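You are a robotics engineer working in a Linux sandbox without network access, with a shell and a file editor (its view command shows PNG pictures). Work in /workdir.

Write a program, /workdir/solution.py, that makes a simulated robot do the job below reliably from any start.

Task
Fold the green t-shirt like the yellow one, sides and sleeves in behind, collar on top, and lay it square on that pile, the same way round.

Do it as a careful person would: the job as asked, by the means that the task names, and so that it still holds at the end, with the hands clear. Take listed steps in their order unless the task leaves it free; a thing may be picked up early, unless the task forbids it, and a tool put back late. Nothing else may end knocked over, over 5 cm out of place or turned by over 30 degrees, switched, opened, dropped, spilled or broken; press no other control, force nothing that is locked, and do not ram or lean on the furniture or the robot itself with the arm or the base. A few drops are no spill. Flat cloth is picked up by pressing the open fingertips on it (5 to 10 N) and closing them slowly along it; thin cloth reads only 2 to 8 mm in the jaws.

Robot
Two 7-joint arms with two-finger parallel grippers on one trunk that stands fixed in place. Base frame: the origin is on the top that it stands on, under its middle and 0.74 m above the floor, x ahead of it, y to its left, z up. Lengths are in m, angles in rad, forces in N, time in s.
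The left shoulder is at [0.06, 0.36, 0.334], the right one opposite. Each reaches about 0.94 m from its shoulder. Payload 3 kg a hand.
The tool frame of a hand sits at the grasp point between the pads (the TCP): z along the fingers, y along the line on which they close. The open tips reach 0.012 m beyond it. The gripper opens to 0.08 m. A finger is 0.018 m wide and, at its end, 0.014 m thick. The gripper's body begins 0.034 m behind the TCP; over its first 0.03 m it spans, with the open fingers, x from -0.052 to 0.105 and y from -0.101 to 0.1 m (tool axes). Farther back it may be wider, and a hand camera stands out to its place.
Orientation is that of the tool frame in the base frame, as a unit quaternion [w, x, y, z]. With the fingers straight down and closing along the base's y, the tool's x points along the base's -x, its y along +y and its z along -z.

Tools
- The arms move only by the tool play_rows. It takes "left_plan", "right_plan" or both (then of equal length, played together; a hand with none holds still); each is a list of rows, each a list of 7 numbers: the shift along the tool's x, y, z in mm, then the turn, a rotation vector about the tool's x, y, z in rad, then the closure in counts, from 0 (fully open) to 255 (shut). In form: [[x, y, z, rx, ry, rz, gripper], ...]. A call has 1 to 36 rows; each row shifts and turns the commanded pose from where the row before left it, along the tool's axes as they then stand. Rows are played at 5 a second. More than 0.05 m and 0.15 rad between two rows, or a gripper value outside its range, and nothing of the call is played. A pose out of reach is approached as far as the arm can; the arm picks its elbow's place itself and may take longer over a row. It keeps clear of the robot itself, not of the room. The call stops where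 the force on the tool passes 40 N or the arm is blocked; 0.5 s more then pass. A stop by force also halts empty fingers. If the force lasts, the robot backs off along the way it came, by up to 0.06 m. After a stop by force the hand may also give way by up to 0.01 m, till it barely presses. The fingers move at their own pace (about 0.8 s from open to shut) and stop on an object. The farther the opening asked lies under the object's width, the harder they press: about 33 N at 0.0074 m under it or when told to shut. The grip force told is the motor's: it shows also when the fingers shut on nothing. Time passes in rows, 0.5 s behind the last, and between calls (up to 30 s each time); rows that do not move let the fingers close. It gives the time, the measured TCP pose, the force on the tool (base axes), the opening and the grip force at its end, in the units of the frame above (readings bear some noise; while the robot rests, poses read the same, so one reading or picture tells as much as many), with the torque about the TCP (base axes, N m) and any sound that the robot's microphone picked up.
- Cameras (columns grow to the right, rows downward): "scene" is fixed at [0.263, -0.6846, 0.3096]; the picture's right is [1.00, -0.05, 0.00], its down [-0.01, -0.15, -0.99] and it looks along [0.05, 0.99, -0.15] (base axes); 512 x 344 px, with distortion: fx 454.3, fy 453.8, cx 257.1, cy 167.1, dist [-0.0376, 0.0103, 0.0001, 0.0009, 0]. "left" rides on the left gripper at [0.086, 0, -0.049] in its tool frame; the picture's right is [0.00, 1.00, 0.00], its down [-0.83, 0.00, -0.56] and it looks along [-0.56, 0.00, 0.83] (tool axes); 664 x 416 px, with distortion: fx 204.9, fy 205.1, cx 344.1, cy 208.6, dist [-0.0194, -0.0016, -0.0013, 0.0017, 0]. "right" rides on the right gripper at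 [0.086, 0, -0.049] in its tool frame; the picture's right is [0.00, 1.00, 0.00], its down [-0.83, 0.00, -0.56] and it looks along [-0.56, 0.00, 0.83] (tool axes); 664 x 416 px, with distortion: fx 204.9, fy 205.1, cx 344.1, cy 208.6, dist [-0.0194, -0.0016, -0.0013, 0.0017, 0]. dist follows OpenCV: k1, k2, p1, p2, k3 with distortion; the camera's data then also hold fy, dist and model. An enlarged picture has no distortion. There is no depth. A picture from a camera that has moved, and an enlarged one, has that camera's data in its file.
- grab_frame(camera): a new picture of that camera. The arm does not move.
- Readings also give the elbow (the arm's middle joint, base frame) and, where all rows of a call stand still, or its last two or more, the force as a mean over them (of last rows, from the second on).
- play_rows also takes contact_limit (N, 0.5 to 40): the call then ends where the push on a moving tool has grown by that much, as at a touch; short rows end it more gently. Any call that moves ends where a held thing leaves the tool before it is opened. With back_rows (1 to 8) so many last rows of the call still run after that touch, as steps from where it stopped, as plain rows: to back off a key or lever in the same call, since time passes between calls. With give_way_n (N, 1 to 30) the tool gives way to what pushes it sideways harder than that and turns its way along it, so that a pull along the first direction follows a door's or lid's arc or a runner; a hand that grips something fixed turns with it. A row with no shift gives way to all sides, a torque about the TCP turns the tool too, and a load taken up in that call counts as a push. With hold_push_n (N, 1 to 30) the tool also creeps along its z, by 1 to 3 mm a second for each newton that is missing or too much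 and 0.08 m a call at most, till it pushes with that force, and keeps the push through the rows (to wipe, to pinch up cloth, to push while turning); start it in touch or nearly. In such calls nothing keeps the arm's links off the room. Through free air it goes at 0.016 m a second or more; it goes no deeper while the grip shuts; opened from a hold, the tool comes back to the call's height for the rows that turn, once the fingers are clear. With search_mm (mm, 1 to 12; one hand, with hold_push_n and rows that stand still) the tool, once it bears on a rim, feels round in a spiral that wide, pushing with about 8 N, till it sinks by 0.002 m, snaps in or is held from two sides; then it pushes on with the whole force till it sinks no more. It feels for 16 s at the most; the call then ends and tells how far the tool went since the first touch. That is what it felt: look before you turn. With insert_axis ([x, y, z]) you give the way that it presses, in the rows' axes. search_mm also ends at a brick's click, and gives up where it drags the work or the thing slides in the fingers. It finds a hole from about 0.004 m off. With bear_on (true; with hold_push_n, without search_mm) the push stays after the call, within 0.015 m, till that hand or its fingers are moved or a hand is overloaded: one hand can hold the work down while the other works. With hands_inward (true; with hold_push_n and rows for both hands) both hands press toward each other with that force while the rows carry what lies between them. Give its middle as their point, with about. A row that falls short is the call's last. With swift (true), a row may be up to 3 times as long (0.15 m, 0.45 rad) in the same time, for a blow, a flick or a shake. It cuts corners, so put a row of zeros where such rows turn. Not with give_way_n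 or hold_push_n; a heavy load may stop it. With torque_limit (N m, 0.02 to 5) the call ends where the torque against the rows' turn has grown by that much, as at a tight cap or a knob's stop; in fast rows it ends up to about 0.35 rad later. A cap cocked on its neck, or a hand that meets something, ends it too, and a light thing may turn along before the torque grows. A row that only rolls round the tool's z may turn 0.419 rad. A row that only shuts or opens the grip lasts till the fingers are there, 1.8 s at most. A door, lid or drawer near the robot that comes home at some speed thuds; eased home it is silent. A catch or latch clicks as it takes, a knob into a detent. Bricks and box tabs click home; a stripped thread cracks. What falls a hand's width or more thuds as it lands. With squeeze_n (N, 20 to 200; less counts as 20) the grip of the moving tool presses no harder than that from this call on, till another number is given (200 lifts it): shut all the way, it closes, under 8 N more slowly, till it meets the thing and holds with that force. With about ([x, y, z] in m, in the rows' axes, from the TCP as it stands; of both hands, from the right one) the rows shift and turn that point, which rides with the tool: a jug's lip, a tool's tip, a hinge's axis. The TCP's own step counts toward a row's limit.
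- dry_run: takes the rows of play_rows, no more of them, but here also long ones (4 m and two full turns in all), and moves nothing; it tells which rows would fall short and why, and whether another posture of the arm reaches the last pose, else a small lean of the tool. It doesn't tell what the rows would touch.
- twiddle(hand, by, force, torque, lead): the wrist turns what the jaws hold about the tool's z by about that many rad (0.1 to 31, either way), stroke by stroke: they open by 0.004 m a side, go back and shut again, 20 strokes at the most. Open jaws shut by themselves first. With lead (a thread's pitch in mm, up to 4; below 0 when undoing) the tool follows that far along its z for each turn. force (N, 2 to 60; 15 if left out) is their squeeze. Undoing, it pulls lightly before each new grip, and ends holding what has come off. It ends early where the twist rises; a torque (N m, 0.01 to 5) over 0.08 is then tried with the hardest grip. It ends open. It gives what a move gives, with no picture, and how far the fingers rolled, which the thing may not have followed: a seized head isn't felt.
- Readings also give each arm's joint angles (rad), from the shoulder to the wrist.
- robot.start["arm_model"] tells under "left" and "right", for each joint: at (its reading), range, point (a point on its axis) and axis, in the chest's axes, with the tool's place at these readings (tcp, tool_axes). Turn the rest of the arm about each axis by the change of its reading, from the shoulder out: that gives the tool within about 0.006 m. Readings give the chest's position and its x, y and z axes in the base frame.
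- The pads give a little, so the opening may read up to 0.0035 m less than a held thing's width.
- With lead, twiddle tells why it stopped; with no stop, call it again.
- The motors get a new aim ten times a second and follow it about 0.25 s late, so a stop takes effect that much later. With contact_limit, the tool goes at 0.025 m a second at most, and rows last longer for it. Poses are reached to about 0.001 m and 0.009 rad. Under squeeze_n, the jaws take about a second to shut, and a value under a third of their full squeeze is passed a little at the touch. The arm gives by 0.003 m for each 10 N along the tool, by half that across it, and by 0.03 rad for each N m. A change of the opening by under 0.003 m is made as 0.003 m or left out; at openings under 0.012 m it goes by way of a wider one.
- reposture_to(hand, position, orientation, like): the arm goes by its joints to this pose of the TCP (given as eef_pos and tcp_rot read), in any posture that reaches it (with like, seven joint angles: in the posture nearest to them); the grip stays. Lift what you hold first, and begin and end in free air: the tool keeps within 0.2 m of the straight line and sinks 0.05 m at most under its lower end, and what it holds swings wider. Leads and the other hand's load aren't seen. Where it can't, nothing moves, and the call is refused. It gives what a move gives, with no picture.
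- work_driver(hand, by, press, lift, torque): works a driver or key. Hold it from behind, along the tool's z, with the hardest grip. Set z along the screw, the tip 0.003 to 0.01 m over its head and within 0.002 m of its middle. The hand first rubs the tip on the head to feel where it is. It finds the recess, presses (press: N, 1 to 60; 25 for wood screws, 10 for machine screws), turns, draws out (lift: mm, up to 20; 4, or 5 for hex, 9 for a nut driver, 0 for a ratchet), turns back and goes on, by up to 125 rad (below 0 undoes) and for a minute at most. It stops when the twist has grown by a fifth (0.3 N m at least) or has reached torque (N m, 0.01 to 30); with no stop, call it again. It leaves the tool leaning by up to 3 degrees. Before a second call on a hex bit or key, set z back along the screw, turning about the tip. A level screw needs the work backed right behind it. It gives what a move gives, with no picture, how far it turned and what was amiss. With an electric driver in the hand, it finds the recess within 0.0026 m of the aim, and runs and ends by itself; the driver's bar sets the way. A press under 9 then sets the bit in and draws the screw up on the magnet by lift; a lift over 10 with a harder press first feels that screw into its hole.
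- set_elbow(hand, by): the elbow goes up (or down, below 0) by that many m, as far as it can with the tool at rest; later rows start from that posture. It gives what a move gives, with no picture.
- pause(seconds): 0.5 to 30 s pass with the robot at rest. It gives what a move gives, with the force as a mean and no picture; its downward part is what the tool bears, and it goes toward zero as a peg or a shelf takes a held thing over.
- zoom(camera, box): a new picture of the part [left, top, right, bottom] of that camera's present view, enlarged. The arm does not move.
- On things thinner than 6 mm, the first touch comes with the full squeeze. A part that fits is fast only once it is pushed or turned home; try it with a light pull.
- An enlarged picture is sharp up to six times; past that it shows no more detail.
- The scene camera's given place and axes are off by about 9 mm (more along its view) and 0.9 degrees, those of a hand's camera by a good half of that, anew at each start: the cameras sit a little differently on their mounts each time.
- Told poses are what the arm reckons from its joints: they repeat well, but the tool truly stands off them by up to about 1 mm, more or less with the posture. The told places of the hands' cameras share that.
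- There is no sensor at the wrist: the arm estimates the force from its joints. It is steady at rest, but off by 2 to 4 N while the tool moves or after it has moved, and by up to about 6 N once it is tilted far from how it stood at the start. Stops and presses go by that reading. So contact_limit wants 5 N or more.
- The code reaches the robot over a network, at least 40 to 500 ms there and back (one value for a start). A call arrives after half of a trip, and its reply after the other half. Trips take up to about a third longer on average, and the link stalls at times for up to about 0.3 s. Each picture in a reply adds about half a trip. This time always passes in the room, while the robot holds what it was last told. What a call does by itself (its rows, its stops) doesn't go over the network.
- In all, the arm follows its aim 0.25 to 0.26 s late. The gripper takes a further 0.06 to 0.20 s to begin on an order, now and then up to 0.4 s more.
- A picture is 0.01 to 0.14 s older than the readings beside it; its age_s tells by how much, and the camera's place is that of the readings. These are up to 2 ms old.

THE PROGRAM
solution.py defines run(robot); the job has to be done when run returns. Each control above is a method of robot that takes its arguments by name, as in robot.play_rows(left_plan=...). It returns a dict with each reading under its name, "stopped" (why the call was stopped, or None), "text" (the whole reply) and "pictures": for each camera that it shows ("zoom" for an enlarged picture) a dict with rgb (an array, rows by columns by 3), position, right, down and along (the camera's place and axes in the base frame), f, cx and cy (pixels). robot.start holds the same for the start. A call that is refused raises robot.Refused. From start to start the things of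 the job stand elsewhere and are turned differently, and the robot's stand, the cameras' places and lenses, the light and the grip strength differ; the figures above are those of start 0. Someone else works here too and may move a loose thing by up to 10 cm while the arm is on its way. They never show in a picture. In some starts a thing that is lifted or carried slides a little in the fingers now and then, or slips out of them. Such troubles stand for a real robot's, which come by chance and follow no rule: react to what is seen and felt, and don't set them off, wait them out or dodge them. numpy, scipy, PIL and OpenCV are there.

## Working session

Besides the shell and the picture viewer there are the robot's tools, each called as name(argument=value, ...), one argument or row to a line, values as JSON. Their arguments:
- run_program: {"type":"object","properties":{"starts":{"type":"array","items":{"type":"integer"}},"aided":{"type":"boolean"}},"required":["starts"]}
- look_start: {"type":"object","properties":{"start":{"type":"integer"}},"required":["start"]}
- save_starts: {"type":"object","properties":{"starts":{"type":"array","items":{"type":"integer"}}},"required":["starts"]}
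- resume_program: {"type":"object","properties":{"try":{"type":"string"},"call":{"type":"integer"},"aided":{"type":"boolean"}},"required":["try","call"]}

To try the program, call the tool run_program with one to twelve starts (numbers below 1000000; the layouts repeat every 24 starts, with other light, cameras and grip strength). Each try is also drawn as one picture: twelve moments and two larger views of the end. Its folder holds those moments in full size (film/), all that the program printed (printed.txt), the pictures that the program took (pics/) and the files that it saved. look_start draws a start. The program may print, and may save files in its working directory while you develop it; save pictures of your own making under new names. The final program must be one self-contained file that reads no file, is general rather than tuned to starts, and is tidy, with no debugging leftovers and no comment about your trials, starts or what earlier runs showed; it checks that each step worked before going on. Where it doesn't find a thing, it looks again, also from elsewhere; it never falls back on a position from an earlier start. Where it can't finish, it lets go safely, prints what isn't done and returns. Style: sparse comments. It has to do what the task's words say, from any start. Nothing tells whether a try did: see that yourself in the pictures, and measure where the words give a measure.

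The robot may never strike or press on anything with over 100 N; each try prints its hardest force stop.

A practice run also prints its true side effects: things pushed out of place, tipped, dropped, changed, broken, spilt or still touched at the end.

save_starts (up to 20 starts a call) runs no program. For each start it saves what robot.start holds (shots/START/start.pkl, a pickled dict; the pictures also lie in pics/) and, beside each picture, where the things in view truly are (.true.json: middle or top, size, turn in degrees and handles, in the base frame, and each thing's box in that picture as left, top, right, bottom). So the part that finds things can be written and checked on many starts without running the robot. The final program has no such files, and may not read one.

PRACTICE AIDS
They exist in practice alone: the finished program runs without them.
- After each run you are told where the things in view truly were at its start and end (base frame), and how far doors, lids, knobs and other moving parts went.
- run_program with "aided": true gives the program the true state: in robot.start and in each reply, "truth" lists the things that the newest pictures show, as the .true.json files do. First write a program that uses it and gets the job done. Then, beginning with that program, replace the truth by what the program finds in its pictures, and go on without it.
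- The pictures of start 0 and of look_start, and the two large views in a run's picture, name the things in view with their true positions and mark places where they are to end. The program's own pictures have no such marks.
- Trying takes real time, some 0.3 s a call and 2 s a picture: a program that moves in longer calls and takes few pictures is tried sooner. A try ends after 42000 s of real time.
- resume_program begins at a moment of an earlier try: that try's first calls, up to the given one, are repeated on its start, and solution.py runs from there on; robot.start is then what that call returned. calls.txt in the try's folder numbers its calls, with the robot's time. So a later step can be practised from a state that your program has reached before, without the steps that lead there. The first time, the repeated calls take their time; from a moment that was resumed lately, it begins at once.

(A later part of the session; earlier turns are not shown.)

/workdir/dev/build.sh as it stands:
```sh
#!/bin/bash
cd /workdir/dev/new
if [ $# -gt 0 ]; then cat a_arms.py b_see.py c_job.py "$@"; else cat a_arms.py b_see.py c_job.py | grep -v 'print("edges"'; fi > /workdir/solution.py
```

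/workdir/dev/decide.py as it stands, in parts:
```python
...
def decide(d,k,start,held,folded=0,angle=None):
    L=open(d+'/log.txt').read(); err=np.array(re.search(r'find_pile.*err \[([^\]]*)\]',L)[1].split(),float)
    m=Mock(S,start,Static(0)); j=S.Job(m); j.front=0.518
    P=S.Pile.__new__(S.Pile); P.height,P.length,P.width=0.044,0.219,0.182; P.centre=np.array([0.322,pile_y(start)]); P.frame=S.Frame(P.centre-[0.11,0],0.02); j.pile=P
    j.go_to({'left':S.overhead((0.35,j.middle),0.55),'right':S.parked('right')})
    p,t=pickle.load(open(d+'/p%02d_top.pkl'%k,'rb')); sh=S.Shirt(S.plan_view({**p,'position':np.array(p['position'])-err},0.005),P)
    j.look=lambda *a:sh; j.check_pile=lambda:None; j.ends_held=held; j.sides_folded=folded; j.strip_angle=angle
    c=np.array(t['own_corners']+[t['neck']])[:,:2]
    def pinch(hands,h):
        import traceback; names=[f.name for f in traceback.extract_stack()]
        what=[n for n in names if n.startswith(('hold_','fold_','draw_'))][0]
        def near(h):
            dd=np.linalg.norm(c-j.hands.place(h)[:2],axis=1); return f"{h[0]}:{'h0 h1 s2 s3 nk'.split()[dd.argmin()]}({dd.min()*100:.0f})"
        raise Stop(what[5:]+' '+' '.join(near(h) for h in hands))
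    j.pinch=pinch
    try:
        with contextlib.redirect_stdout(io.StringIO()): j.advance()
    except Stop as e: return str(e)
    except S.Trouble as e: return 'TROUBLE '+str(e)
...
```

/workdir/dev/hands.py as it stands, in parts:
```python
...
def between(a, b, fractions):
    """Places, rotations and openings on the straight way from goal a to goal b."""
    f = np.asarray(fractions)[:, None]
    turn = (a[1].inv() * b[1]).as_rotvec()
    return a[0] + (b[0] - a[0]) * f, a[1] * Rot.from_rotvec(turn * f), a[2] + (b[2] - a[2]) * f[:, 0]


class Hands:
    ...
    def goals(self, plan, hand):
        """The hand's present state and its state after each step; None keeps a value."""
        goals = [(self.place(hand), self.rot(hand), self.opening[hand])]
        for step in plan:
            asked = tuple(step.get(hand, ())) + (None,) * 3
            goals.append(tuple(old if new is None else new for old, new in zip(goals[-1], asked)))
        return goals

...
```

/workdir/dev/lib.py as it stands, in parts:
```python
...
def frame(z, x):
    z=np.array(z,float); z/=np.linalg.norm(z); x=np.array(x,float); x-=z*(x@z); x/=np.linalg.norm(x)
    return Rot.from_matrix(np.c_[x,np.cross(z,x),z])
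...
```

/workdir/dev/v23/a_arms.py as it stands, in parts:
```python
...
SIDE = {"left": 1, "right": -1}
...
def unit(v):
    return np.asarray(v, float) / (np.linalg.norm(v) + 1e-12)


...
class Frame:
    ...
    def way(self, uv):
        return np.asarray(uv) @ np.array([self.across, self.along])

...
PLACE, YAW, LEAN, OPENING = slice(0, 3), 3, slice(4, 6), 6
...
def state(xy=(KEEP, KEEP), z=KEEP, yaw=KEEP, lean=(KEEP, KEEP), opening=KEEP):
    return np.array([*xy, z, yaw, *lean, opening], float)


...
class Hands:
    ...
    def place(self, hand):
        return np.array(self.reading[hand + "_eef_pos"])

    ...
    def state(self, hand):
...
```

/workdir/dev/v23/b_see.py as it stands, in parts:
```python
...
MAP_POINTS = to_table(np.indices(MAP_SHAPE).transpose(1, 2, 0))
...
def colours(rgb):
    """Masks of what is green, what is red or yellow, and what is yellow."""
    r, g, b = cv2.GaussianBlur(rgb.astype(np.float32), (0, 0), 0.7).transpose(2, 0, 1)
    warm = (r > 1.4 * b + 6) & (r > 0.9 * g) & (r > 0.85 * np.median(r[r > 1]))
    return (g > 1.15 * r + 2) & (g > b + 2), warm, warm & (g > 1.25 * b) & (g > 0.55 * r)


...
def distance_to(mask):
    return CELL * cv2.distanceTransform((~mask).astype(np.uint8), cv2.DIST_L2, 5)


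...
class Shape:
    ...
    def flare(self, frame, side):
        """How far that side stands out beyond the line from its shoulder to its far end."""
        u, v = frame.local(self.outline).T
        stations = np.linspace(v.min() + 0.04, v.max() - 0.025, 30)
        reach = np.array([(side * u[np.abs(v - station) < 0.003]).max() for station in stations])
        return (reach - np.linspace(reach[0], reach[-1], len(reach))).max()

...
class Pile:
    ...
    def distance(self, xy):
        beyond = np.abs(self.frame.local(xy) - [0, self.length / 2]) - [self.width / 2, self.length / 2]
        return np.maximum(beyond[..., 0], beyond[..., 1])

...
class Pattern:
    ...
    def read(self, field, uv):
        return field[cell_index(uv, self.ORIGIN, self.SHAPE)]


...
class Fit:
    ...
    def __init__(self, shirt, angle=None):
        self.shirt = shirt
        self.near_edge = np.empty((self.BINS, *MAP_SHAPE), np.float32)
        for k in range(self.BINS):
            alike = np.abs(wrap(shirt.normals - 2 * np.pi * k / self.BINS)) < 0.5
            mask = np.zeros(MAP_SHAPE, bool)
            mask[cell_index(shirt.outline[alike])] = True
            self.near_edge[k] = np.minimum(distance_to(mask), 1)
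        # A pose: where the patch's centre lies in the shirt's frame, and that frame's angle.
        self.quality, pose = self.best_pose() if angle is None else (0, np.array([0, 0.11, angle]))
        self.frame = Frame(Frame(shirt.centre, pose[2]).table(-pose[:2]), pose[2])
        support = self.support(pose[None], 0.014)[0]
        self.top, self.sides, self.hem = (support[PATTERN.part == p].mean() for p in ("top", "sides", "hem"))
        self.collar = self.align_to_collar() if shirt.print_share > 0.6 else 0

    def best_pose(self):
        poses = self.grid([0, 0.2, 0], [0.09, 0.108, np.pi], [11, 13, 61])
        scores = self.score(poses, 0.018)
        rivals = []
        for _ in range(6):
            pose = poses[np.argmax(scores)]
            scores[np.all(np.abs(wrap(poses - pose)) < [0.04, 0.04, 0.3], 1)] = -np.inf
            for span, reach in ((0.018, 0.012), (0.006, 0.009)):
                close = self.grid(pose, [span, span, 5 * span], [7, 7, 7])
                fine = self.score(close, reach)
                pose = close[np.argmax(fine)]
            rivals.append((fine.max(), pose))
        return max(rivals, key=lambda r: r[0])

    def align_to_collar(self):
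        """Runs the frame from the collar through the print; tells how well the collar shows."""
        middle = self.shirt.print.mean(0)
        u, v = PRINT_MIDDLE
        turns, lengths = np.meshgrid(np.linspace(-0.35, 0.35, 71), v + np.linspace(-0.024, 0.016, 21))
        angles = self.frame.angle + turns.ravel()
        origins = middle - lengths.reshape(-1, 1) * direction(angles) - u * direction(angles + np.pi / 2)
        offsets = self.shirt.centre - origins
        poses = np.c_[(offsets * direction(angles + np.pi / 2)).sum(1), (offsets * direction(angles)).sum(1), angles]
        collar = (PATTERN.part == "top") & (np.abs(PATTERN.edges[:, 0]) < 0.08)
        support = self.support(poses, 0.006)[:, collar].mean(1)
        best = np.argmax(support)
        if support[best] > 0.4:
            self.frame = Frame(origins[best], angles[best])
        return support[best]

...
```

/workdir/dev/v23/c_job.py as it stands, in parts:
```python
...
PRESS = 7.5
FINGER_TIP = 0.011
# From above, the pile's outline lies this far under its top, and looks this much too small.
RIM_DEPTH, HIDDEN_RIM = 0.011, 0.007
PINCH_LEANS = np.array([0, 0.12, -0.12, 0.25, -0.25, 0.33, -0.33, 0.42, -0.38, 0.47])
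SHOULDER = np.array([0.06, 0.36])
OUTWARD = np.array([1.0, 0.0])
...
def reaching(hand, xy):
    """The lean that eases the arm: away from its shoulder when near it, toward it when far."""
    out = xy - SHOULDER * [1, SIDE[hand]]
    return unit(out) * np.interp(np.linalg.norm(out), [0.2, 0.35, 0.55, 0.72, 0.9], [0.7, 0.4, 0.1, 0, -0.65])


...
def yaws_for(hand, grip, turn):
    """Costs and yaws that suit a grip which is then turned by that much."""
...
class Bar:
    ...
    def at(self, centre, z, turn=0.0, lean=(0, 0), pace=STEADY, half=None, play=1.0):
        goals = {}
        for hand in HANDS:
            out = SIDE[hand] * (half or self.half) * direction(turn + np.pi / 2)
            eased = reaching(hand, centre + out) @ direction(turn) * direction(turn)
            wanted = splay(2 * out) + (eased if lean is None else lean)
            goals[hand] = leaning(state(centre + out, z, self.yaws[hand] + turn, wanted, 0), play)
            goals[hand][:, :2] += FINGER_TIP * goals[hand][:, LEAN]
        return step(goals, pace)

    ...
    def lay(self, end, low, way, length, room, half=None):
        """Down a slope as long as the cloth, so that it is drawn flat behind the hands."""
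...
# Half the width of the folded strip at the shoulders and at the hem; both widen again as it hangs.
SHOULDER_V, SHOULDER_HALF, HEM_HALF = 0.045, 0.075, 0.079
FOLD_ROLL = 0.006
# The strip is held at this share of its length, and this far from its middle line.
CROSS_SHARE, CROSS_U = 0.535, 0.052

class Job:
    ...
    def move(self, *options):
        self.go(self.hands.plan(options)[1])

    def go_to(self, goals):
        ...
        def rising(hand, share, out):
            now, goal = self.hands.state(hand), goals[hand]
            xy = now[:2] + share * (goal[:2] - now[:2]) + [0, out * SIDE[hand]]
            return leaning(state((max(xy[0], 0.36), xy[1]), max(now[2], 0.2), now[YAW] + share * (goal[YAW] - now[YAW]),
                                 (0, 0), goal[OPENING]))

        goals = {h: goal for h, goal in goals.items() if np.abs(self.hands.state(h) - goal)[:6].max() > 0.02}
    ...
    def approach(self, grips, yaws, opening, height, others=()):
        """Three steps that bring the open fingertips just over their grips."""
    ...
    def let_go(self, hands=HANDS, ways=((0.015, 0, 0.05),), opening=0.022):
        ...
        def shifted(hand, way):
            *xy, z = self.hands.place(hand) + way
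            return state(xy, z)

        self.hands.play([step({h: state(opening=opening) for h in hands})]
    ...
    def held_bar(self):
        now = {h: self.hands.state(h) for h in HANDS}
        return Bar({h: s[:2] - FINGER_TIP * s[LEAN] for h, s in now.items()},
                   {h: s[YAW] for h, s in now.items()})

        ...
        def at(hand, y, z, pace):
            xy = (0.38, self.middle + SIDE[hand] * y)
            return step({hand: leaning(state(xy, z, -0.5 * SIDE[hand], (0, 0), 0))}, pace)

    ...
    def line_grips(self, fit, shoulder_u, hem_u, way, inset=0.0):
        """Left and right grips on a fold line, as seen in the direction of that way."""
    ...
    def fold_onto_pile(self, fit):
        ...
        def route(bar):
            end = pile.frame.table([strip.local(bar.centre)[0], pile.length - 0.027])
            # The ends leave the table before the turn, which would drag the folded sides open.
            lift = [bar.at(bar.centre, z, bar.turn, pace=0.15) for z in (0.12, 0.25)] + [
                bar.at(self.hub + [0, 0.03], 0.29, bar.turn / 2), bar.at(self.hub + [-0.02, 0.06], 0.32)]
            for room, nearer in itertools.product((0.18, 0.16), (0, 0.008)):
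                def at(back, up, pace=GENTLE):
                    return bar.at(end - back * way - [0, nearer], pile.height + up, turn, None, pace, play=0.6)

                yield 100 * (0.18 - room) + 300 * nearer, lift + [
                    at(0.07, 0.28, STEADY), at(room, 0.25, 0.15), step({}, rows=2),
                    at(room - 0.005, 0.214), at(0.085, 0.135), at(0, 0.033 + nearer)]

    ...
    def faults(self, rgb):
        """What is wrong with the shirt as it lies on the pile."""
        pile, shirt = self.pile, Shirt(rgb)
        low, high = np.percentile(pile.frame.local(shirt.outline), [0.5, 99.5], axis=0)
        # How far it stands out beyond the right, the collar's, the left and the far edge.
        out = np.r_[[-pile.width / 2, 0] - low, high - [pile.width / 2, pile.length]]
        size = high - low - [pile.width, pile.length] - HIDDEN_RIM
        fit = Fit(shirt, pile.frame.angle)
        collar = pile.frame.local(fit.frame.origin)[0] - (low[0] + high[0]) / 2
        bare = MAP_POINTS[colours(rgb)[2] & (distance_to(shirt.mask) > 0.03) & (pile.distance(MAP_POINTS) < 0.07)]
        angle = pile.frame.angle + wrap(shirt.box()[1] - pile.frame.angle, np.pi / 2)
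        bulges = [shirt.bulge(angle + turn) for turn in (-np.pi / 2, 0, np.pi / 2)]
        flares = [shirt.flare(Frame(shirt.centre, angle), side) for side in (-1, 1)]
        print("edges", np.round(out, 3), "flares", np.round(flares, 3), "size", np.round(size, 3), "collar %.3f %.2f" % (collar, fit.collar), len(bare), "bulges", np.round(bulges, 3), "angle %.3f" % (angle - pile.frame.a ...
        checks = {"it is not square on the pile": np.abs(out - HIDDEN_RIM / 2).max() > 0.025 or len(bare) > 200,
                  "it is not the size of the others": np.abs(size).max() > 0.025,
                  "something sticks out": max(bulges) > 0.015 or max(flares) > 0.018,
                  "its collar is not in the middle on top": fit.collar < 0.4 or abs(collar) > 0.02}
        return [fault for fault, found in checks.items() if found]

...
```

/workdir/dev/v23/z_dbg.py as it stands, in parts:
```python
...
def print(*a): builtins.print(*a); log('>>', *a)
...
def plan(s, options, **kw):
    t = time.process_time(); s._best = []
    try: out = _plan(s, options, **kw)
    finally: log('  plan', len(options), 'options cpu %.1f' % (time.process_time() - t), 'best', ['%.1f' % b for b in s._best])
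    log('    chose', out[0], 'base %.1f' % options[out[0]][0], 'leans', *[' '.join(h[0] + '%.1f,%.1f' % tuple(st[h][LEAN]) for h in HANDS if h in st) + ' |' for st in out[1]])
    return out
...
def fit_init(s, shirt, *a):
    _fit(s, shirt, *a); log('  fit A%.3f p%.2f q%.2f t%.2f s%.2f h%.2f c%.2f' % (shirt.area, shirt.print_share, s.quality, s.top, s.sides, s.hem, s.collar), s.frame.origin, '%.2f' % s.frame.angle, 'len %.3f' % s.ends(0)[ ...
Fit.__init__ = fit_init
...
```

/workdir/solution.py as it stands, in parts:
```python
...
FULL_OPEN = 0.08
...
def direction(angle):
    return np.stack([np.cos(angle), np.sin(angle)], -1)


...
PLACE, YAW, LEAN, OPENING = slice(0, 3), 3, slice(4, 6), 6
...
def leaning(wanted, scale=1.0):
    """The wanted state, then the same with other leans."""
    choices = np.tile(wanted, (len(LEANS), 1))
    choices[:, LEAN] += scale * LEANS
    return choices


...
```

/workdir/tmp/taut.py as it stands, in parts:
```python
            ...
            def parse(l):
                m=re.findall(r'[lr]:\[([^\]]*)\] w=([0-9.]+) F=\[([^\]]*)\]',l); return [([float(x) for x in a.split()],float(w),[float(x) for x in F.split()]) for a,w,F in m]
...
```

View /workdir/tmp/a.png

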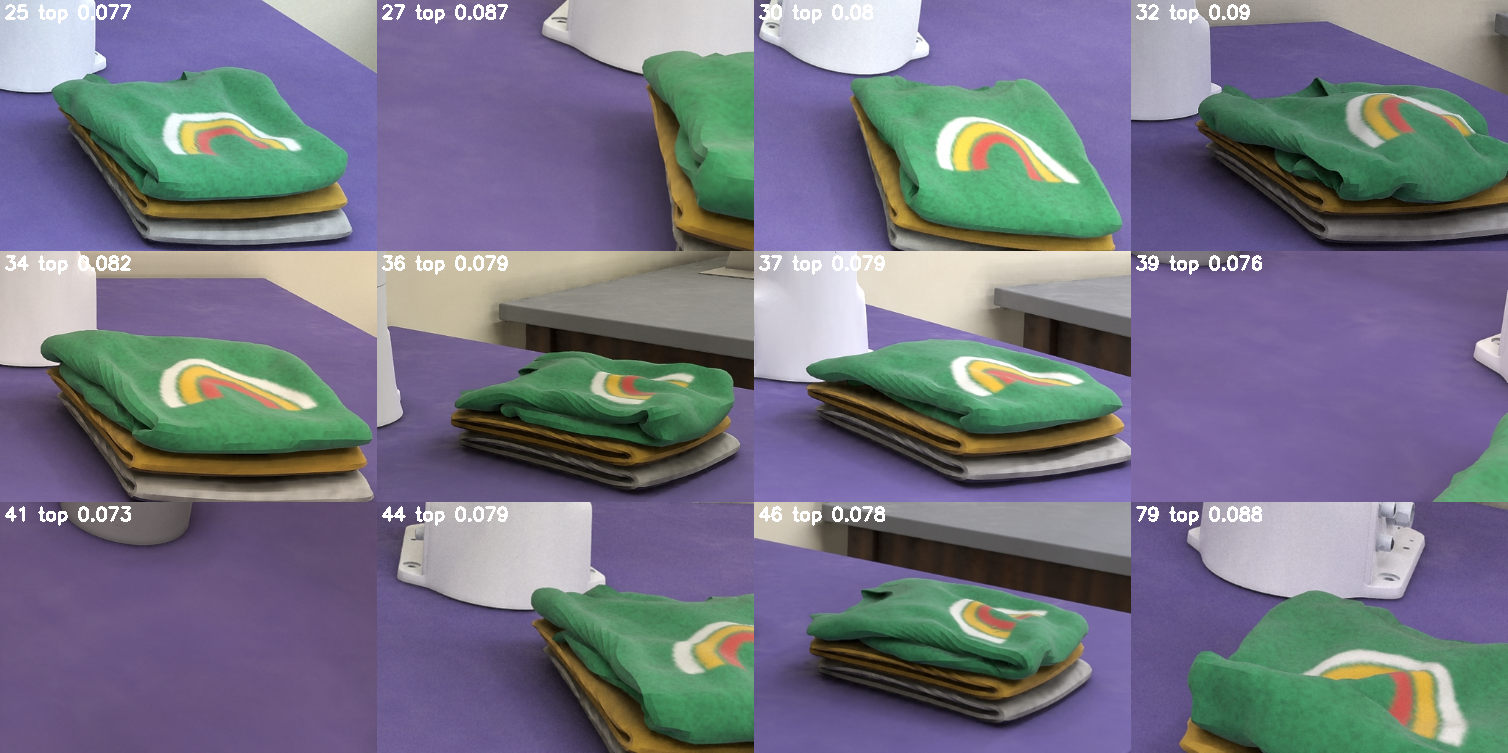

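```bash
cd /workdir; for s in 25 27 30 32 34 36 37 39 41 44 46 79; do echo -n "$s: "; sed -n '/across and onto/,$p' runs/023_start$s/log.txt | grep chose | awk -F'|' 'NF>12{print substr($1,5,16), $3, "..", $(NF-3),$(NF-2),$(NF-1)}'; done; grep -h "find_pile" runs/023_start*/log.txt | cut -c1-110; sed -n '/across and onto/,$p' runs/023_start25/log.txt | grep -E "t=" | cut -c1-250 | sed -n '2,9p'
```

```text
25: chose 8 base 3.2  l-0.1,-0.0 r0.4,0.0  ..  l0.7,0.2 r0.3,-0.5   l0.5,0.3 r0.1,-0.3   l0.3,0.3 r0.0,-0.3 
chose 0 base 0.0    ..  l0.6,0.0      l0.6,0.0 
chose 0 base 6.0  l0.4,0.3 r-0.0,-0.3  ..     l0.4,0.3 r0.0,-0.3   l0.3,0.3 r0.0,-0.3 
27: chose 0 base 0.0  l-0.2,0.0 r0.4,-0.0  ..  l0.6,0.5 r0.1,-0.5   l0.5,0.3 r-0.1,-0.3   l0.3,0.3 r-0.2,-0.3 
chose 0 base 0.0    ..  l0.5,0.0      l0.5,0.0 
chose 0 base 6.0  l0.4,0.3 r-0.0,-0.3  ..     l0.4,0.3 r0.0,-0.3   l0.3,0.3 r0.0,-0.3 
30: chose 0 base 0.0  l-0.1,-0.0 r0.4,0.0  ..  l0.7,0.3 r0.3,-0.6   l0.5,0.3 r0.1,-0.5   l0.3,0.3 r-0.0,-0.3 
chose 0 base 0.0    ..  l0.5,0.0      l0.5,0.0 
chose 0 base 6.0  l0.4,0.3 r-0.0,-0.3  ..     l0.4,0.3 r0.0,-0.3   l0.3,0.3 r0.0,-0.3 
32: chose 8 base 3.2  l-0.1,-0.0 r0.4,0.0  ..  l0.7,0.3 r0.3,-0.5   l0.5,0.3 r0.1,-0.3   l0.5,0.3 r-0.1,-0.3 
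chose 0 base 0.0    ..  l0.6,0.0      l0.6,0.0 
chose 0 base 6.0  l0.4,0.3 r-0.0,-0.3  ..     l0.4,0.3 r0.0,-0.3   l0.3,0.3 r0.0,-0.3 
34: chose 8 base 3.2  l-0.1,0.0 r0.4,-0.0  ..  l0.7,0.3 r0.3,-0.5   l0.5,0.3 r0.1,-0.3   l0.5,0.3 r0.0,-0.3 
chose 0 base 0.0    ..  l0.5,0.0      l0.5,0.0 
chose 0 base 6.0  l0.4,0.3 r-0.0,-0.3  ..     l0.4,0.3 r0.1,-0.3   l0.3,0.3 r0.0,-0.3 
36: chose 0 base 0.0  l-0.1,-0.0 r0.4,0.0  ..  l0.7,0.3 r0.3,-0.6   l0.5,0.3 r0.1,-0.5   l0.3,0.3 r-0.0,-0.3 
chose 0 base 0.0    ..  l0.6,0.0      l0.6,0.0 
chose 0 base 6.0  l0.4,0.3 r-0.0,-0.3  ..     l0.4,0.3 r0.0,-0.3   l0.3,0.3 r0.0,-0.3 
37: chose 0 base 0.0  l0.4,-0.0 r-0.1,0.0  ..  l0.8,0.4 r0.2,-0.5   l0.6,0.4 r0.0,-0.3   l0.4,0.3 r-0.0,-0.3 
chose 0 base 0.0    ..  l0.6,-0.0      l0.6,-0.0 
chose 0 base 6.0  l0.5,0.3 r0.0,-0.3  ..     l0.6,0.4 r0.0,-0.3   l0.4,0.3 r0.0,-0.3 
39: chose 0 base 0.0  l0.4,-0.0 r-0.1,0.0  ..  l0.6,0.5 r0.3,-0.2   l0.5,0.3 r0.1,-0.3   l0.3,0.3 r-0.2,-0.3 
chose 0 base 0.0    ..  l0.6,0.0      l0.6,0.0 
chose 0 base 6.0  l0.4,0.3 r-0.0,-0.3  ..     l0.4,0.3 r0.0,-0.3   l0.3,0.3 r0.0,-0.3 
41: chose 8 base 3.2  l0.4,-0.0 r-0.1,0.0  ..  l0.8,0.3 r0.2,-0.5   l0.6,0.3 r0.0,-0.3   l0.4,0.3 r-0.0,-0.3 
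chose 0 base 0.0    ..  l0.6,-0.0      l0.6,-0.0 
chose 0 base 6.0  l0.5,0.3 r0.0,-0.3  ..     l0.5,0.4 r0.0,-0.3   l0.4,0.3 r0.0,-0.3 
44: chose 0 base 0.0  l0.4,0.0 r-0.1,-0.0  ..  l0.6,0.4 r0.3,-0.3   l0.5,0.3 r0.1,-0.3   l0.3,0.3 r-0.0,-0.3 
chose 0 base 0.0    ..  l0.5,0.0      l0.5,0.0 
chose 0 base 6.0  l0.4,0.3 r-0.0,-0.3  ..     l0.4,0.3 r0.0,-0.3   l0.3,0.3 r0.0,-0.3 
46: chose 0 base 0.0  l-0.1,-0.0 r0.4,0.0  ..  l0.7,0.3 r0.3,-0.6   l0.5,0.3 r0.1,-0.5   l0.3,0.3 r-0.0,-0.3 
chose 0 base 0.0    ..  l0.6,0.0      l0.6,0.0 
chose 0 base 6.0  l0.4,0.3 r-0.0,-0.3  ..     l0.4,0.3 r0.0,-0.3   l0.3,0.3 r0.0,-0.3 
79: chose 0 base 0.0  l-0.3,0.0 r0.3,-0.0  ..  l0.5,0.2 r0.3,-0.5   l0.3,0.3 r-0.0,-0.5   l0.3,0.3 r-0.4,-0.6 
  find_pile [0.32  0.434] a 0.034 h 0.043 size 0.219 0.181 err [-0.002 -0.002 -0.   ] front 0.516
  find_pile [0.322 0.435] a 0.025 h 0.046 size 0.215 0.180 err [-0.004  0.006 -0.003] front 0.518
  find_pile [0.322 0.436] a 0.035 h 0.044 size 0.217 0.181 err [-0.    -0.001 -0.006] front 0.518
  find_pile [0.321 0.433] a 0.021 h 0.045 size 0.220 0.184 err [-0.001 -0.003  0.004] front 0.516
  find_pile [0.322 0.435] a 0.027 h 0.045 size 0.219 0.182 err [ 0.002 -0.003 -0.001] front 0.520
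  find_pile [0.321 0.435] a 0.033 h 0.045 size 0.220 0.183 err [ 0.001 -0.007 -0.003] front 0.520
  find_pile [0.323 0.335] a 0.037 h 0.043 size 0.219 0.182 err [ 0.004 -0.001  0.001] front 0.518
  find_pile [0.322 0.434] a 0.024 h 0.045 size 0.217 0.181 err [ 0.001 -0.014 -0.005] front 0.518
  find_pile [0.32  0.335] a 0.032 h 0.041 size 0.220 0.184 err [ 0.    -0.002  0.   ] front 0.516
  find_pile [0.323 0.434] a 0.043 h 0.045 size 0.220 0.183 err [-0.002 -0.003  0.002] front 0.518
  find_pile [0.322 0.434] a 0.033 h 0.043 size 0.219 0.181 err [-0.003 -0.006 -0.002] front 0.518
  find_pile [0.321 0.534] a 0.027 h 0.046 size 0.215 0.179 err [-0.008  0.003 -0.011] front 0.518
  t=218.8 real=6926 play n=16 l:[0.348 0.023 0.025] w=0.0600 F=[-0.7  0.  -0.4] q=[ 0.48  0.44  0.26  2.5  -0.96  0.23  1.68] r:[0.472 0.024 0.029] w=0.0603 F=[0.9 1.  1.6] q=[ 0.7   0.68  0.    1.89  0.3   0.9  -2.7 ]
  t=220.8 real=7014 play n=7 hold l:[0.35  0.023 0.017] w=0.0598 F=[-1.   3.2  7.4] q=[ 0.5   0.46  0.23  2.48 -1.    0.22  1.7 ] r:[0.468 0.024 0.018] w=0.0603 F=[ 0.4 -0.2  5.4] q=[ 0.7   0.7   0.01  1.9   0.3   0.87 -2.7 ]
  t=230.6 real=7527 play n=9 hold l:[0.35  0.023 0.017] w=0.0076 F=[-0.8 -0.2  7.3] q=[ 0.51  0.46  0.22  2.48 -1.    0.21  1.7 ] r:[0.467 0.024 0.018] w=0.0076 F=[-0.1  0.1  8.3] q=[ 0.69  0.7   0.01  1.9   0.3   0.87 -2.7 ]
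  t=238.4 real=7795 play n=36 l:[0.224 0.489 0.292] w=0.0069 F=[ 1.7  0.7 -0.8] q=[ 0.48 -0.89 -0.92  2.66 -0.46  1.9  -1.45] r:[0.226 0.37  0.291] w=0.0071 F=[-0.1  0.4 -0.7] q=[ 1.    0.52  0.35  1.6   0.35  0.72 -0.56]
  t=241.8 real=8121 play n=13 l:[0.405 0.497 0.076] w=0.0069 F=[0.1 0.2 0.2] q=[ 1.4  -0.75 -1.95  2.46 -0.66  1.03 -1.5 ] r:[0.404 0.377 0.077] w=0.0071 F=[-0.9  0.4  1.1] q=[ 1.03  1.06  0.13  1.18  0.08  0.62 -0.57]
  t=244.3 real=8259 play n=6 l:[0.444 0.497 0.137] w=0.0299 F=[ 1.5  0.6 -1.8] q=[ 1.39 -0.73 -1.8   2.35 -0.55  1.18 -1.5 ] r:[0.442 0.379 0.137] w=0.0301 F=[-0.6  0.8  0.9] q=[ 1.01  1.03  0.1   1.05  0.12  0.77 -0.62]
  t=247.6 real=8275 play n=12 l:[0.411 0.438 0.143] w=0.0798 F=[ 0.4  0.9 -0.1] q=[ 1.31 -0.11 -1.52  2.59 -0.22  0.94  0.01] r:[ 0.462 -0.489  0.333] w=0.0301 F=[-0.2  2.1  0.8] q=[ 0.16 -0.26 -0.42  2.29 -0.17  1.33 -0.57]
  t=250.7 real=8286 repo n=0 l:[0.411 0.438 0.143] w=0.0798 F=[ 1.4  0.1 -1.7] q=[ 0.14 -0.01 -0.33  2.6  -0.09  0.92 -0.1 ]
```

```bash
cd /workdir; python3 - <<'E'
p='dev/new/c_job.py'; s=open(p).read()
def rep(a,b):
    global s
    assert s.count(a)==1,a
    s=s.replace(a,b)
rep("FINGER_TIP = 0.011\n","# How far beyond the TCP the fingers end, and held cloth bends away.\nFINGER_TIP, CLOTH_BEND = 0.011, 0.016\n")
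rep("goals[hand][:, :2] += FINGER_TIP * goals[hand][:, LEAN]","goals[hand][:, :2] += CLOTH_BEND * goals[hand][:, LEAN]")
rep("s[:2] - FINGER_TIP * s[LEAN]","s[:2] - CLOTH_BEND * s[LEAN]")
rep("SHOULDER_V, SHOULDER_HALF, HEM_HALF = 0.045, 0.075, 0.079\nFOLD_ROLL = 0.006","SHOULDER_V, SHOULDER_HALF, HEM_HALF = 0.045, 0.076, 0.081\nFOLD_ROLL = 0.004")
rep("CROSS_SHARE, CROSS_U = 0.535, 0.052","CROSS_SHARE, CROSS_U = 0.54, 0.052")
rep("""            *xy, z = self.hands.place(hand) + way
            return state(xy, z)
""","""            goal = self.hands.place(hand) + way
            out = self.hands.place(hand)[:2] - SHOULDER * [1, SIDE[hand]]
            # A stretched arm goes round its shoulder, not away from it.
            if np.linalg.norm(out) > 0.85:
                goal[:2] -= max(0, unit(out) @ way[:2]) * unit(out)
            return state(goal[:2], goal[2])
""")
open(p,'w').write(s)
E
sed -n '/across and onto/,$p' runs/023_start79/log.txt | grep -E "t=|chose|plan" | cut -c1-330 | sed -n '4,10p'; dev/build.sh z_dbg.py;  dev/mocks.sh far:7 far:31; sed -n '/across and onto/,$p' runs/m_start7/log.txt | grep -E "t=|chose|plan" | cut -c1-250 | sed -n '4,14p'
```

```text
  plan 32 options cpu 0.7 best ['2.3']
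    chose 0 base 0.0 leans l-0.1,-0.2 r0.3,-0.0 | l-0.3,0.0 r0.3,-0.0 | l-0.3,0.0 r0.3,-0.0 | l-0.3,0.0 r0.3,-0.0 | l-0.3,0.0 r0.3,-0.2 | l-0.2,0.2 r0.5,-0.2 | l0.0,0.3 r0.2,-0.3 | l0.2,0.3 r-0.2,-0.5 | l0.5,0.2 r0.4,-0.5 |  | l0.5,0.2 r0.3,-0.5 | l0.3,0.3 r-0.0,-0.5 | l0.3,0.3 r-0.4,-0.6 |
  t=232.7 real=6653 play n=16 l:[0.356 0.029 0.023] w=0.0600 F=[-1.  -1.  -0.9] q=[-1.58 -0.54  2.55  2.63 -0.05 -0.11  1.1 ] r:[0.477 0.023 0.027] w=0.0603 F=[-0.2 -0.2  0.2] q=[ 0.66  0.67  0.04  1.92  0.26  0.83 -2.63]
  t=234.9 real=6751 play n=7 hold l:[0.359 0.028 0.019] w=0.0600 F=[-3.5  0.9  6.8] q=[-1.6  -0.55  2.57  2.62 -0.05 -0.12  1.1 ] r:[0.475 0.023 0.019] w=0.0603 F=[-0.1  0.5  7.2] q=[ 0.66  0.69  0.04  1.92  0.25  0.81 -2.63]
  t=243.2 real=7294 play n=9 hold l:[0.36  0.028 0.019] w=0.0072 F=[ 0.  -0.2  7.6] q=[-1.59 -0.56  2.56  2.62 -0.04 -0.12  1.1 ] r:[0.474 0.024 0.018] w=0.0075 F=[ 0.9 -1.3  7.4] q=[ 0.65  0.68  0.05  1.92  0.25  0.8  -2.63]
  t=252.2 real=7659 play n=36 l:[0.228 0.588 0.292] w=0.0069 F=[ 1.2 -0.1 -1.3] q=[-0.05 -0.61 -0.7   2.59 -0.44  1.6  -1.99] r:[0.225 0.474 0.29 ] w=0.0066 F=[ 0.4  2.5 -1.6] q=[ 1.11  0.98  0.39  0.86  0.17  1.   -0.4 ]
  t=256.8 real=8005 play n=15 l:[0.403 0.594 0.08 ] w=0.0069 F=[-0.5 -1.3  0. ] q=[ 0.16  0.43 -0.77  2.36  0.51  0.97 -2.56] r:[0.399 0.478 0.079] w=0.0063 F=[-1.2  1.7 -0.7] q=[ 1.23  1.47 -0.11  0.6  -0.18  0.34 -0.19]
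== far:31: first;second;pile;2 edges [ 0.008 -0.026  0.011  0.002] flares [0.004 0.017] size [ 0.012 -0.031] collar -0.001 0.00 11 bulges [0.009 0.002 0.009] angle -0.019;not done: it is not square on the pile; it is not the size of the others; its collar is not in the middle on top;start 31 sim 116 real 16 ;
  find_pile [0.321 0.535] a -0.000 h 0.046 size 0.232 0.196 err [-0.001  0.002  0.013] front 0.518
   infeasible:  repos 0
== far:7: first;second;pile;2 edges [-0.01  -0.025  0.03   0.006] flares [0.004 0.015] size [ 0.013 -0.026] collar -0.011 0.00 7 bulges [0.004 0.004 0.022] angle -0.003;not done: it is not square on the pile; it is not the size of the others; something sticks out; its collar is not in the middle on top;start 7 sim 116 real 17 ;
  find_pile [0.322 0.535] a -0.000 h 0.046 size 0.228 0.194 err [-0.001 -0.001  0.003] front 0.520
   infeasible:  repos 0
  plan 32 options cpu 0.5 best ['4.1']
    chose 0 base 0.0 leans l0.6,-0.0 r-0.1,0.2 | l0.4,-0.0 r-0.2,0.0 | l0.4,-0.0 r-0.2,0.0 | l0.3,-0.0 r-0.3,0.2 | l0.3,0.2 r-0.3,0.0 | l0.2,0.2 r-0.5,-0.2 | l0.0,0.3 r-0.2,-0.3 | l0.1,0.3 r-0.2,-0.5 | l0.2,0.3 r0.2,-0.5 |  | l0.3,0.3 r0.3,-0.5 | l0.
  t=68.2 real=13 play n=18 l:[ 0.47  -0.008  0.027] w=0.0599 F=[0. 0. 0.] q=[ 0.23  0.72  0.46  1.94 -0.11  0.85 -2.45] r:[ 0.351 -0.005  0.027] w=0.0599 F=[0. 0. 0.] q=[ 0.84  0.43 -0.05  2.46 -1.12  0.18  1.93]
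  t=71.4 real=13 play n=7 hold l:[ 0.465 -0.008  0.015] w=0.0599 F=[0. 0. 7.] q=[ 0.24  0.74  0.45  1.95 -0.12  0.83 -2.45] r:[ 0.354 -0.005  0.015] w=0.0599 F=[0. 0. 7.] q=[ 0.86  0.47 -0.07  2.43 -1.16  0.16  1.97]
  t=75.0 real=14 play n=9 hold l:[ 0.465 -0.008  0.015] w=0.0040 F=[0. 1. 7.] q=[ 0.24  0.74  0.45  1.95 -0.12  0.83 -2.45] r:[ 0.354 -0.005  0.015] w=0.0040 F=[0. 1. 7.] q=[ 0.86  0.47 -0.07  2.43 -1.16  0.16  1.97]
  t=83.0 real=15 play n=36 l:[0.231 0.593 0.296] w=0.0040 F=[0.  4.2 0. ] q=[-0.66 -0.56 -0.3   2.65 -0.08  1.4  -2.42] r:[0.231 0.477 0.296] w=0.0040 F=[0.  4.2 0. ] q=[ 1.36  0.92 -0.08  0.9   0.45  0.96 -0.44]
  t=86.8 real=15 play n=15 l:[0.414 0.593 0.079] w=0.0040 F=[0.  6.1 0. ] q=[-0.47  0.38 -0.13  2.26  0.11  1.03 -2.25] r:[0.404 0.474 0.079] w=0.0040 F=[0.  6.1 0. ] q=[ 1.26  1.53 -0.27  0.48  0.39  0.48 -0.51]
  t=88.8 real=16 play n=6 l:[0.454 0.593 0.139] w=0.0301 F=[0. 0. 0.] q=[-0.45  0.32 -0.11  2.14  0.1   1.2  -2.2 ] r:[0.438 0.459 0.139] w=0.0301 F=[0. 0. 0.] q=[ 1.26  1.28 -0.25  0.77  0.46  0.44 -0.65]
  plan 5 options cpu 0.1 best ['0.4']
    chose 0 base 0.0 leans l0.3,0.0 r0.2,0.0 |  |
  t=92.2 real=16 play n=13 l:[0.408 0.536 0.146] w=0.0800 F=[0. 0. 0.] q=[-0.22  0.01 -0.21  2.56 -0.16  0.85 -0.3 ] r:[ 0.46 -0.49  0.33] w=0.0301 F=[0. 0. 0.] q=[ 0.5  -0.32 -0.73  2.29 -0.26  1.35 -0.49]
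```

```bash
cd /workdir; dev/build.sh; awk 'length>112{print FNR": "length": "$0}' solution.py; python3 -m pyflakes solution.py 2>&1 | head; sed -n '/def find_pile/,/def check_pile/p' solution.py; grep -n "#" solution.py | grep -v -e "-----" | cut -c1-140; wc -l solution.py
```

```text
633: 117:         poses = np.c_[(offsets * direction(angles + np.pi / 2)).sum(1), (offsets * direction(angles)).sum(1), angles]
839: 120:             return leaning(state((max(xy[0], 0.36), xy[1]), max(now[2], 0.2), now[YAW] + share * (goal[YAW] - now[YAW]),
867: 116:             return np.array([state(xy + axis * np.tan(lean) * (height - 0.004), z, yaws[hand], lean * axis, opening)
1132: 114:         self.move(*[(40 * out + 15 * low, bar.lay(np.array([self.front - 0.35 + out, self.middle]), low, -OUTWARD,
1218: 115:         pair = self.line_grips(fit, side * (edge[0] - 3 * SHOULDER_HALF) / 2, side * (edge[1] - 2 * HEM_HALF), way)
1270: 117:             return state(xy, self.pile.height + up, self.pile.frame.angle, reaching("left", xy) * OUTWARD, FULL_OPEN)
1306: 116:         steps = self.hands.plan([(cost, self.approach({"left": grip}, {"left": yaw}, 0.06, 0.05, ["right"]) + carry)
1323: 114:         bare = MAP_POINTS[colours(rgb)[2] & (distance_to(shirt.mask) > 0.03) & (pile.distance(MAP_POINTS) < 0.07)]
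python3.13: No module named pyflakes
    def find_pile(self):
        """Finds the pile and feels its height; several views of it tell the camera's error."""
        self.camera_error = np.zeros(3)
        guess = 0.04
        far, wide = self.search(lambda rgb: Pile(rgb, guess), guess - RIM_DEPTH)
        first, second = (self.see_pile(far.centre, guess, yaw) for yaw in (-np.pi / 4, np.pi / 4))
        dx, dy = second.centre - first.centre
        error = np.array([dy, -dx]) / np.sqrt(2)
        centre = (first.centre + second.centre) / 2 - error / np.sqrt(2)
        slant = centre - wide["position"][:2]
        seen = guess + (far.centre - error - centre) @ slant / max(slant @ slant, 0.04) * (LOOK_HEIGHT - guess)
        if abs(seen - guess) > 0.05 or np.linalg.norm(error) > 0.03:
            raise Trouble("the pile did not stay where it was")
        height = self.feel_top(centre + [0.04, 0], seen)
        self.camera_error = np.r_[error, seen - height]
        self.front = front_edge(plan_view({**wide, "position": wide["position"] - self.camera_error}, 0))
        second.height, second.frame.origin = height, second.frame.origin + centre - second.centre
        second.centre = centre
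        self.pile = second

    def check_pile(self):
17:# The arms keep over the table: there are walls and furniture beyond it.
67:# A hand's state: its place, its yaw (0 closes along y), its wrist's lean toward x and y, its opening.
117:    # A joint, how far from it along its link and how far toward the other arm, and a radius.
302:                    # A hand may stay in a tight spot, or leave it.
308:                # A tightly bent arm presses unsteadily.
367:# The right half of the flat shirt, in its own frame.
523:        # The shoulders slope, so the collar's end fills less of the rectangle.
604:        # A pose: where the patch's centre lies in the shirt's frame, and that frame's angle.
689:# How far beyond the TCP the fingers end, and held cloth bends away.
691:# From above, the pile's outline lies this far under its top, and looks this much too small.
697:# Where to pinch, the direction in which the jaws close, and how far that direction may be off.
773:# Half the width of the folded strip at the shoulders and at the hem; both widen again as it hangs.
776:# The strip is held at this share of its length, and this far from its middle line.
813:    # ---- moving
906:            # A stretched arm goes round its shoulder, not away from it.
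955:    # ---- looking
1036:    # ---- opening the shirt out
1154:        # The sides that the left and the right hand must take for the shirt to come down face up.
1155:        # Until it has been laid by its hem, a fold may cover the print.
1173:    # ---- folding
1239:        # Grips well inside the edges hold the folded sides, which would else swing out.
1248:            # The ends leave the table before the turn, which would drag the folded sides open.
1260:        # On their way out the fingers stroke the pinched fold flat.
1318:        # How far it stands out beyond the right, the collar's, the left and the far edge.
1373 solution.py
```

```bash
cd /workdir; python3 - <<'E'
def edit(p,pairs):
    s=open(p).read()
    for a,b in pairs:
        assert s.count(a)==1,a
        s=s.replace(a,b)
    open(p,'w').write(s)
edit('dev/new/b_see.py',[
("""        origins = middle - lengths.reshape(-1, 1) * direction(angles) - u * direction(angles + np.pi / 2)
        offsets = self.shirt.centre - origins
        poses = np.c_[(offsets * direction(angles + np.pi / 2)).sum(1), (offsets * direction(angles)).sum(1), angles]
""","""        across, along = direction(angles + np.pi / 2), direction(angles)
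        origins = middle - lengths.reshape(-1, 1) * along - u * across
        offsets = self.shirt.centre - origins
        poses = np.c_[(offsets * across).sum(1), (offsets * along).sum(1), angles]
"""),
("< 0.003]).max() for station","< 0.003]).max(initial=0) for station"),
])
edit('dev/new/c_job.py',[
("""            xy = now[:2] + share * (goal[:2] - now[:2]) + [0, out * SIDE[hand]]
            return leaning(state((max(xy[0], 0.36), xy[1]), max(now[2], 0.2), now[YAW] + share * (goal[YAW] - now[YAW]),
                                 (0, 0), goal[OPENING]))
""","""            between = now + share * (goal - now)
            xy = max(between[0], 0.36), between[1] + out * SIDE[hand]
            return leaning(state(xy, max(now[2], 0.2), between[YAW], (0, 0), goal[OPENING]))
"""),
("""            return np.array([state(xy + axis * np.tan(lean) * (height - 0.004), z, yaws[hand], lean * axis, opening)
                             for lean in sorted(PINCH_LEANS, key=lambda lean: abs(lean - away[hand] @ axis))])
""","""            leans = sorted(PINCH_LEANS, key=lambda lean: abs(lean - away[hand] @ axis))
            back = axis * (height - 0.004)
            return np.array([state(xy + np.tan(lean) * back, z, yaws[hand], lean * axis, opening)
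                             for lean in leans])
"""),
("""        self.move(*[(40 * out + 15 * low, bar.lay(np.array([self.front - 0.35 + out, self.middle]), low, -OUTWARD,
                                                  0.36, 0.37, min(bar.half, 0.14)))
""","""        end, half = np.array([self.front - 0.35, self.middle]), min(bar.half, 0.14)
        self.move(*[(40 * out + 15 * low, bar.lay(end + out * OUTWARD, low, -OUTWARD, 0.36, 0.37, half))
"""),
("""        pair = self.line_grips(fit, side * (edge[0] - 3 * SHOULDER_HALF) / 2, side * (edge[1] - 2 * HEM_HALF), way)
""","""        shoulder, hem = (3 * SHOULDER_HALF - edge[0]) / 2, 2 * HEM_HALF - edge[1]
        pair = self.line_grips(fit, -side * shoulder, -side * hem, way)
"""),
("""            return state(xy, self.pile.height + up, self.pile.frame.angle, reaching("left", xy) * OUTWARD, FULL_OPEN)
""","""            lean = reaching("left", xy) * OUTWARD
            return state(xy, self.pile.height + up, self.pile.frame.angle, lean, FULL_OPEN)
"""),
("""        steps = self.hands.plan([(cost, self.approach({"left": grip}, {"left": yaw}, 0.06, 0.05, ["right"]) + carry)
                                 for cost, yaw in yaws_for("left", grip, 0)])[1]
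""","""        options = [(cost, self.approach({"left": grip}, {"left": yaw}, 0.06, 0.05, ["right"]) + carry)
                   for cost, yaw in yaws_for("left", grip, 0)]
        steps = self.hands.plan(options)[1]
"""),
("""        bare = MAP_POINTS[colours(rgb)[2] & (distance_to(shirt.mask) > 0.03) & (pile.distance(MAP_POINTS) < 0.07)]
""","""        bare = colours(rgb)[2] & (distance_to(shirt.mask) > 0.03) & (pile.distance(MAP_POINTS) < 0.07)
"""),
("len(bare), ","bare.sum(), "),
("""        checks = {"it is not square on the pile": np.abs(out - HIDDEN_RIM / 2).max() > 0.025 or len(bare) > 200,
""","""        checks = {"it is not square on the pile": np.abs(out - HIDDEN_RIM / 2).max() > 0.025 or bare.sum() > 200,
"""),
])
E
dev/build.sh; awk 'length>112{print FNR": "length": "$0}' solution.py; python3 - <<'E'
import ast,re,collections
src=open('/workdir/solution.py').read(); t=ast.parse(src)
names=collections.Counter(re.findall(r'[A-Za-z_]\w*',src))
defs=[n.name for n in ast.walk(t) if isinstance(n,(ast.FunctionDef,ast.ClassDef))]+[x.id for n in ast.walk(t) if isinstance(n,ast.Assign) for tt in n.targets for x in ast.walk(tt) if isinstance(x,ast.Name)]+[x.attr for n in ast.walk(t) if isinstance(n,ast.Assign) for tt in n.targets for x in ast.walk(tt) if isinstance(x,ast.Attribute)]
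print('used once:',sorted({d for d in defs if names[d]<2}))
E
grep -n "truth\|open(\|pickle\|print(" solution.py; dev/build.sh z_dbg.py; dev/mocks.sh far:7 near:9; python3 dev/decide.py 023 heap,top,hem,tips | head -5
```

```text
1333: 113:         checks = {"it is not square on the pile": np.abs(out - HIDDEN_RIM / 2).max() > 0.025 or bare.sum() > 200,
used once: ['quality', 'run']
1071:        print("drawing the shirt out by its tips")
1113:    def hang_open(self, grips, height, z, widest):
1131:        bar = self.hang_open(grips, 0.028, 0.42, 0.22)
1132:        print("hanging the shirt by its top")
1145:        bar = self.hang_open(grips, 0.022, 0.44, 0.15)
1146:        print("hanging the shirt by its hem")
1199:        print("folding the first side behind")
1216:        print("folding the second side behind")
1237:        print("folding the shirt across and onto the pile")
1306:        print("taking the shirt off the pile")
1373:            print("setback:", trouble)
1379:    print("not done: " + "; ".join(job.undone) if job.undone else "done: the shirt lies folded on the pile")
== near:9: first;second;pile;2 edges [-0.016 -0.025  0.019  0.002] flares [0.003 0.021] size [-0.004 -0.03 ] collar -0.004 0.00 52 bulges [0.006 0.003 0.021] angle 0.031;not done: it is not square on the pile; it is not the size of the others; something sticks out; its collar is not in the middle on top;start 9 sim 117 real 14 ;
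  find_pile [0.321 0.334] a 0.000 h 0.046 size 0.224 0.188 err [-0.001  0.004 -0.006] front 0.516
   infeasible:  repos 2
== far:7: first;second;pile;2 edges [-0.01  -0.025  0.03   0.006] flares [0.004 0.015] size [ 0.013 -0.026] collar -0.011 0.00 7 bulges [0.004 0.004 0.022] angle -0.003;not done: it is not square on the pile; it is not the size of the others; something sticks out; its collar is not in the middle on top;start 7 sim 116 real 16 ;
  find_pile [0.322 0.535] a -0.000 h 0.046 size 0.228 0.194 err [-0.001 -0.001  0.003] front 0.520
   infeasible:  repos 0
023_25 4 heap->out r:s3(3) | 7 tips->top l:s2(3) r:s3(3) | 8 top->hem l:h1(4) r:h0(4) | 9 hem->first_side l:h0(8) r:nk(9)
023_27 4 heap->out r:s3(3) | 7 tips->top l:s2(2) r:s3(4) | 8 top->out l:s3(4) | 9 hem->first_side l:h0(7) r:nk(9)
023_30 4 heap->out r:s3(3) | 7 tips->top l:s2(4) r:s3(4) | 8 top->out l:s3(2) | 9 hem->first_side l:h0(9) r:nk(9)
023_32 4 heap->out r:s3(3) | 8 tips->hem l:h0(3) r:s3(4) | 9 hem->top l:s2(3) r:s3(2) | 11 top->hem l:h1(4) r:h0(3) | 12 hem->first_side l:nk(8) r:h1(6)
023_34 4 heap->out r:s3(3) | 7 tips->top l:s2(2) r:s3(4) | 8 top->out l:s3(3) | 9 hem->first_side l:h0(7) r:nk(9)Traceback (most recent call last):
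  File "/workdir/dev/decide.py", line 36, in <module>
    if out: print(d[14:].replace('start',''),' | '.join(out),flush=True)
            ~~~~~^^^^^^^^^^^^^^^^^^^^^^^^^^^^^^^^^^^^^^^^^^^^^^^^^^^^^^^
BrokenPipeError: [Errno 32] Broken pipe
Exception ignored on flushing sys.stdout:
BrokenPipeError: [Errno 32] Broken pipe
```

```bash
cd /workdir; python3 - <<'E'
def edit(p,pairs):
    s=open(p).read()
    for a,b in pairs:
        assert s.count(a)==1,a
        s=s.replace(a,b)
    open(p,'w').write(s)
edit('dev/new/b_see.py',[
("self.quality, pose = self.best_pose() if angle is None else (0, np.array([0, 0.11, angle]))","pose = self.best_pose() if angle is None else np.array([0, 0.11, angle])"),
("return max(rivals, key=lambda r: r[0])","return max(rivals, key=lambda r: r[0])[1]"),
])
edit('dev/new/c_job.py',[
("at(room - 0.005, 0.214)","at(room - 0.005, 0.216)"),
("""        checks = {"it is not square on the pile": np.abs(out - HIDDEN_RIM / 2).max() > 0.025 or bare.sum() > 200,
""","""        checks = {"it is not square on the pile": max(abs(out - HIDDEN_RIM / 2)) > 0.025 or bare.sum() > 200,
"""),
("np.abs(size).max() > 0.025","max(abs(size)) > 0.025"),
])
edit('dev/new/z_dbg.py',[("s.quality,","0,")])
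edit('dev/decide.py',[("j.ends_held=held;","j.ends_held=held; j.laid_face_up='top' in held;")])
E
python3 dev/decide.py 023 top,hem 2>&1 | cut -c1-150; dev/build.sh; python3 -m py_compile solution.py; sed -i 's/^        m=Mock/        m=Mock/' dev/mock.py; timeout 400 python3 dev/mock.py far 8 2>&1 | tail -20; tail -5 solution.py; grep -n "LAST_START, TIME" solution.py
```

```text
023_25 8 top->hem l:h1(4) r:h0(4) | 9 hem->first_side l:h0(8) r:nk(9)
023_27 8 top->hem l:h1(3) r:h0(4) | 9 hem->first_side l:h0(7) r:nk(9)
023_30 8 top->hem l:h1(3) r:h0(4) | 9 hem->first_side l:h0(9) r:nk(9)
023_32 9 hem->top l:s2(3) r:s3(2) | 11 top->hem l:h1(4) r:h0(3) | 12 hem->first_side l:nk(8) r:h1(6)
023_34 8 top->hem l:h1(2) r:h0(4) | 9 hem->first_side l:h0(7) r:nk(9)
023_36 8 top->hem l:h1(4) r:h0(4) | 9 hem->first_side l:h0(8) r:nk(9)
023_37 8 top->hem l:h1(4) r:h0(4) | 9 hem->first_side l:nk(8) r:h1(7)
023_39 8 top->hem l:h1(4) r:h0(3) | 9 hem->first_side l:nk(8) r:h1(8)
023_41 8 top->hem l:h1(4) r:h0(4) | 9 hem->first_side l:nk(8) r:h1(7)
023_44 8 top->hem l:h1(4) r:h0(4) | 9 hem->first_side l:h0(8) r:nk(9)
023_46 8 top->hem l:h1(4) r:h0(4) | 9 hem->first_side l:h0(8) r:nk(9)
023_79 8 top->hem l:h1(3) r:h0(3) | 9 hem->first_side l:h0(7) r:nk(8)
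folding the first side behind
folding the second side behind
folding the shirt across and onto the pile
taking the shirt off the pile
drawing the shirt out by its tips
drawing the shirt out by its tips
drawing the shirt out by its tips
drawing the shirt out by its tips
drawing the shirt out by its tips
drawing the shirt out by its tips
drawing the shirt out by its tips
drawing the shirt out by its tips
drawing the shirt out by its tips
drawing the shirt out by its tips
drawing the shirt out by its tips
drawing the shirt out by its tips
not done: the shirt is not folded and not on the pile
start 8 sim 1052 real 106 
            with contextlib.suppress(Trouble, robot.Refused):
                job.put_down()
    with contextlib.suppress(Trouble, robot.Refused):
        job.go_to({h: parked(h) for h in HANDS})
    print("not done: " + "; ".join(job.undone) if job.undone else "done: the shirt lies folded on the pile")
771:LAST_START, TIME_LIMIT = 600, 1000
```

```bash
cd /workdir; rm -rf dev/v24; cp -r dev/new dev/v24; cp solution.py dev/v24/solution_clean.py; md5sum solution.py
```

```text
d7699c6e71e8c20c8a536a65c7060e1d  solution.py
```

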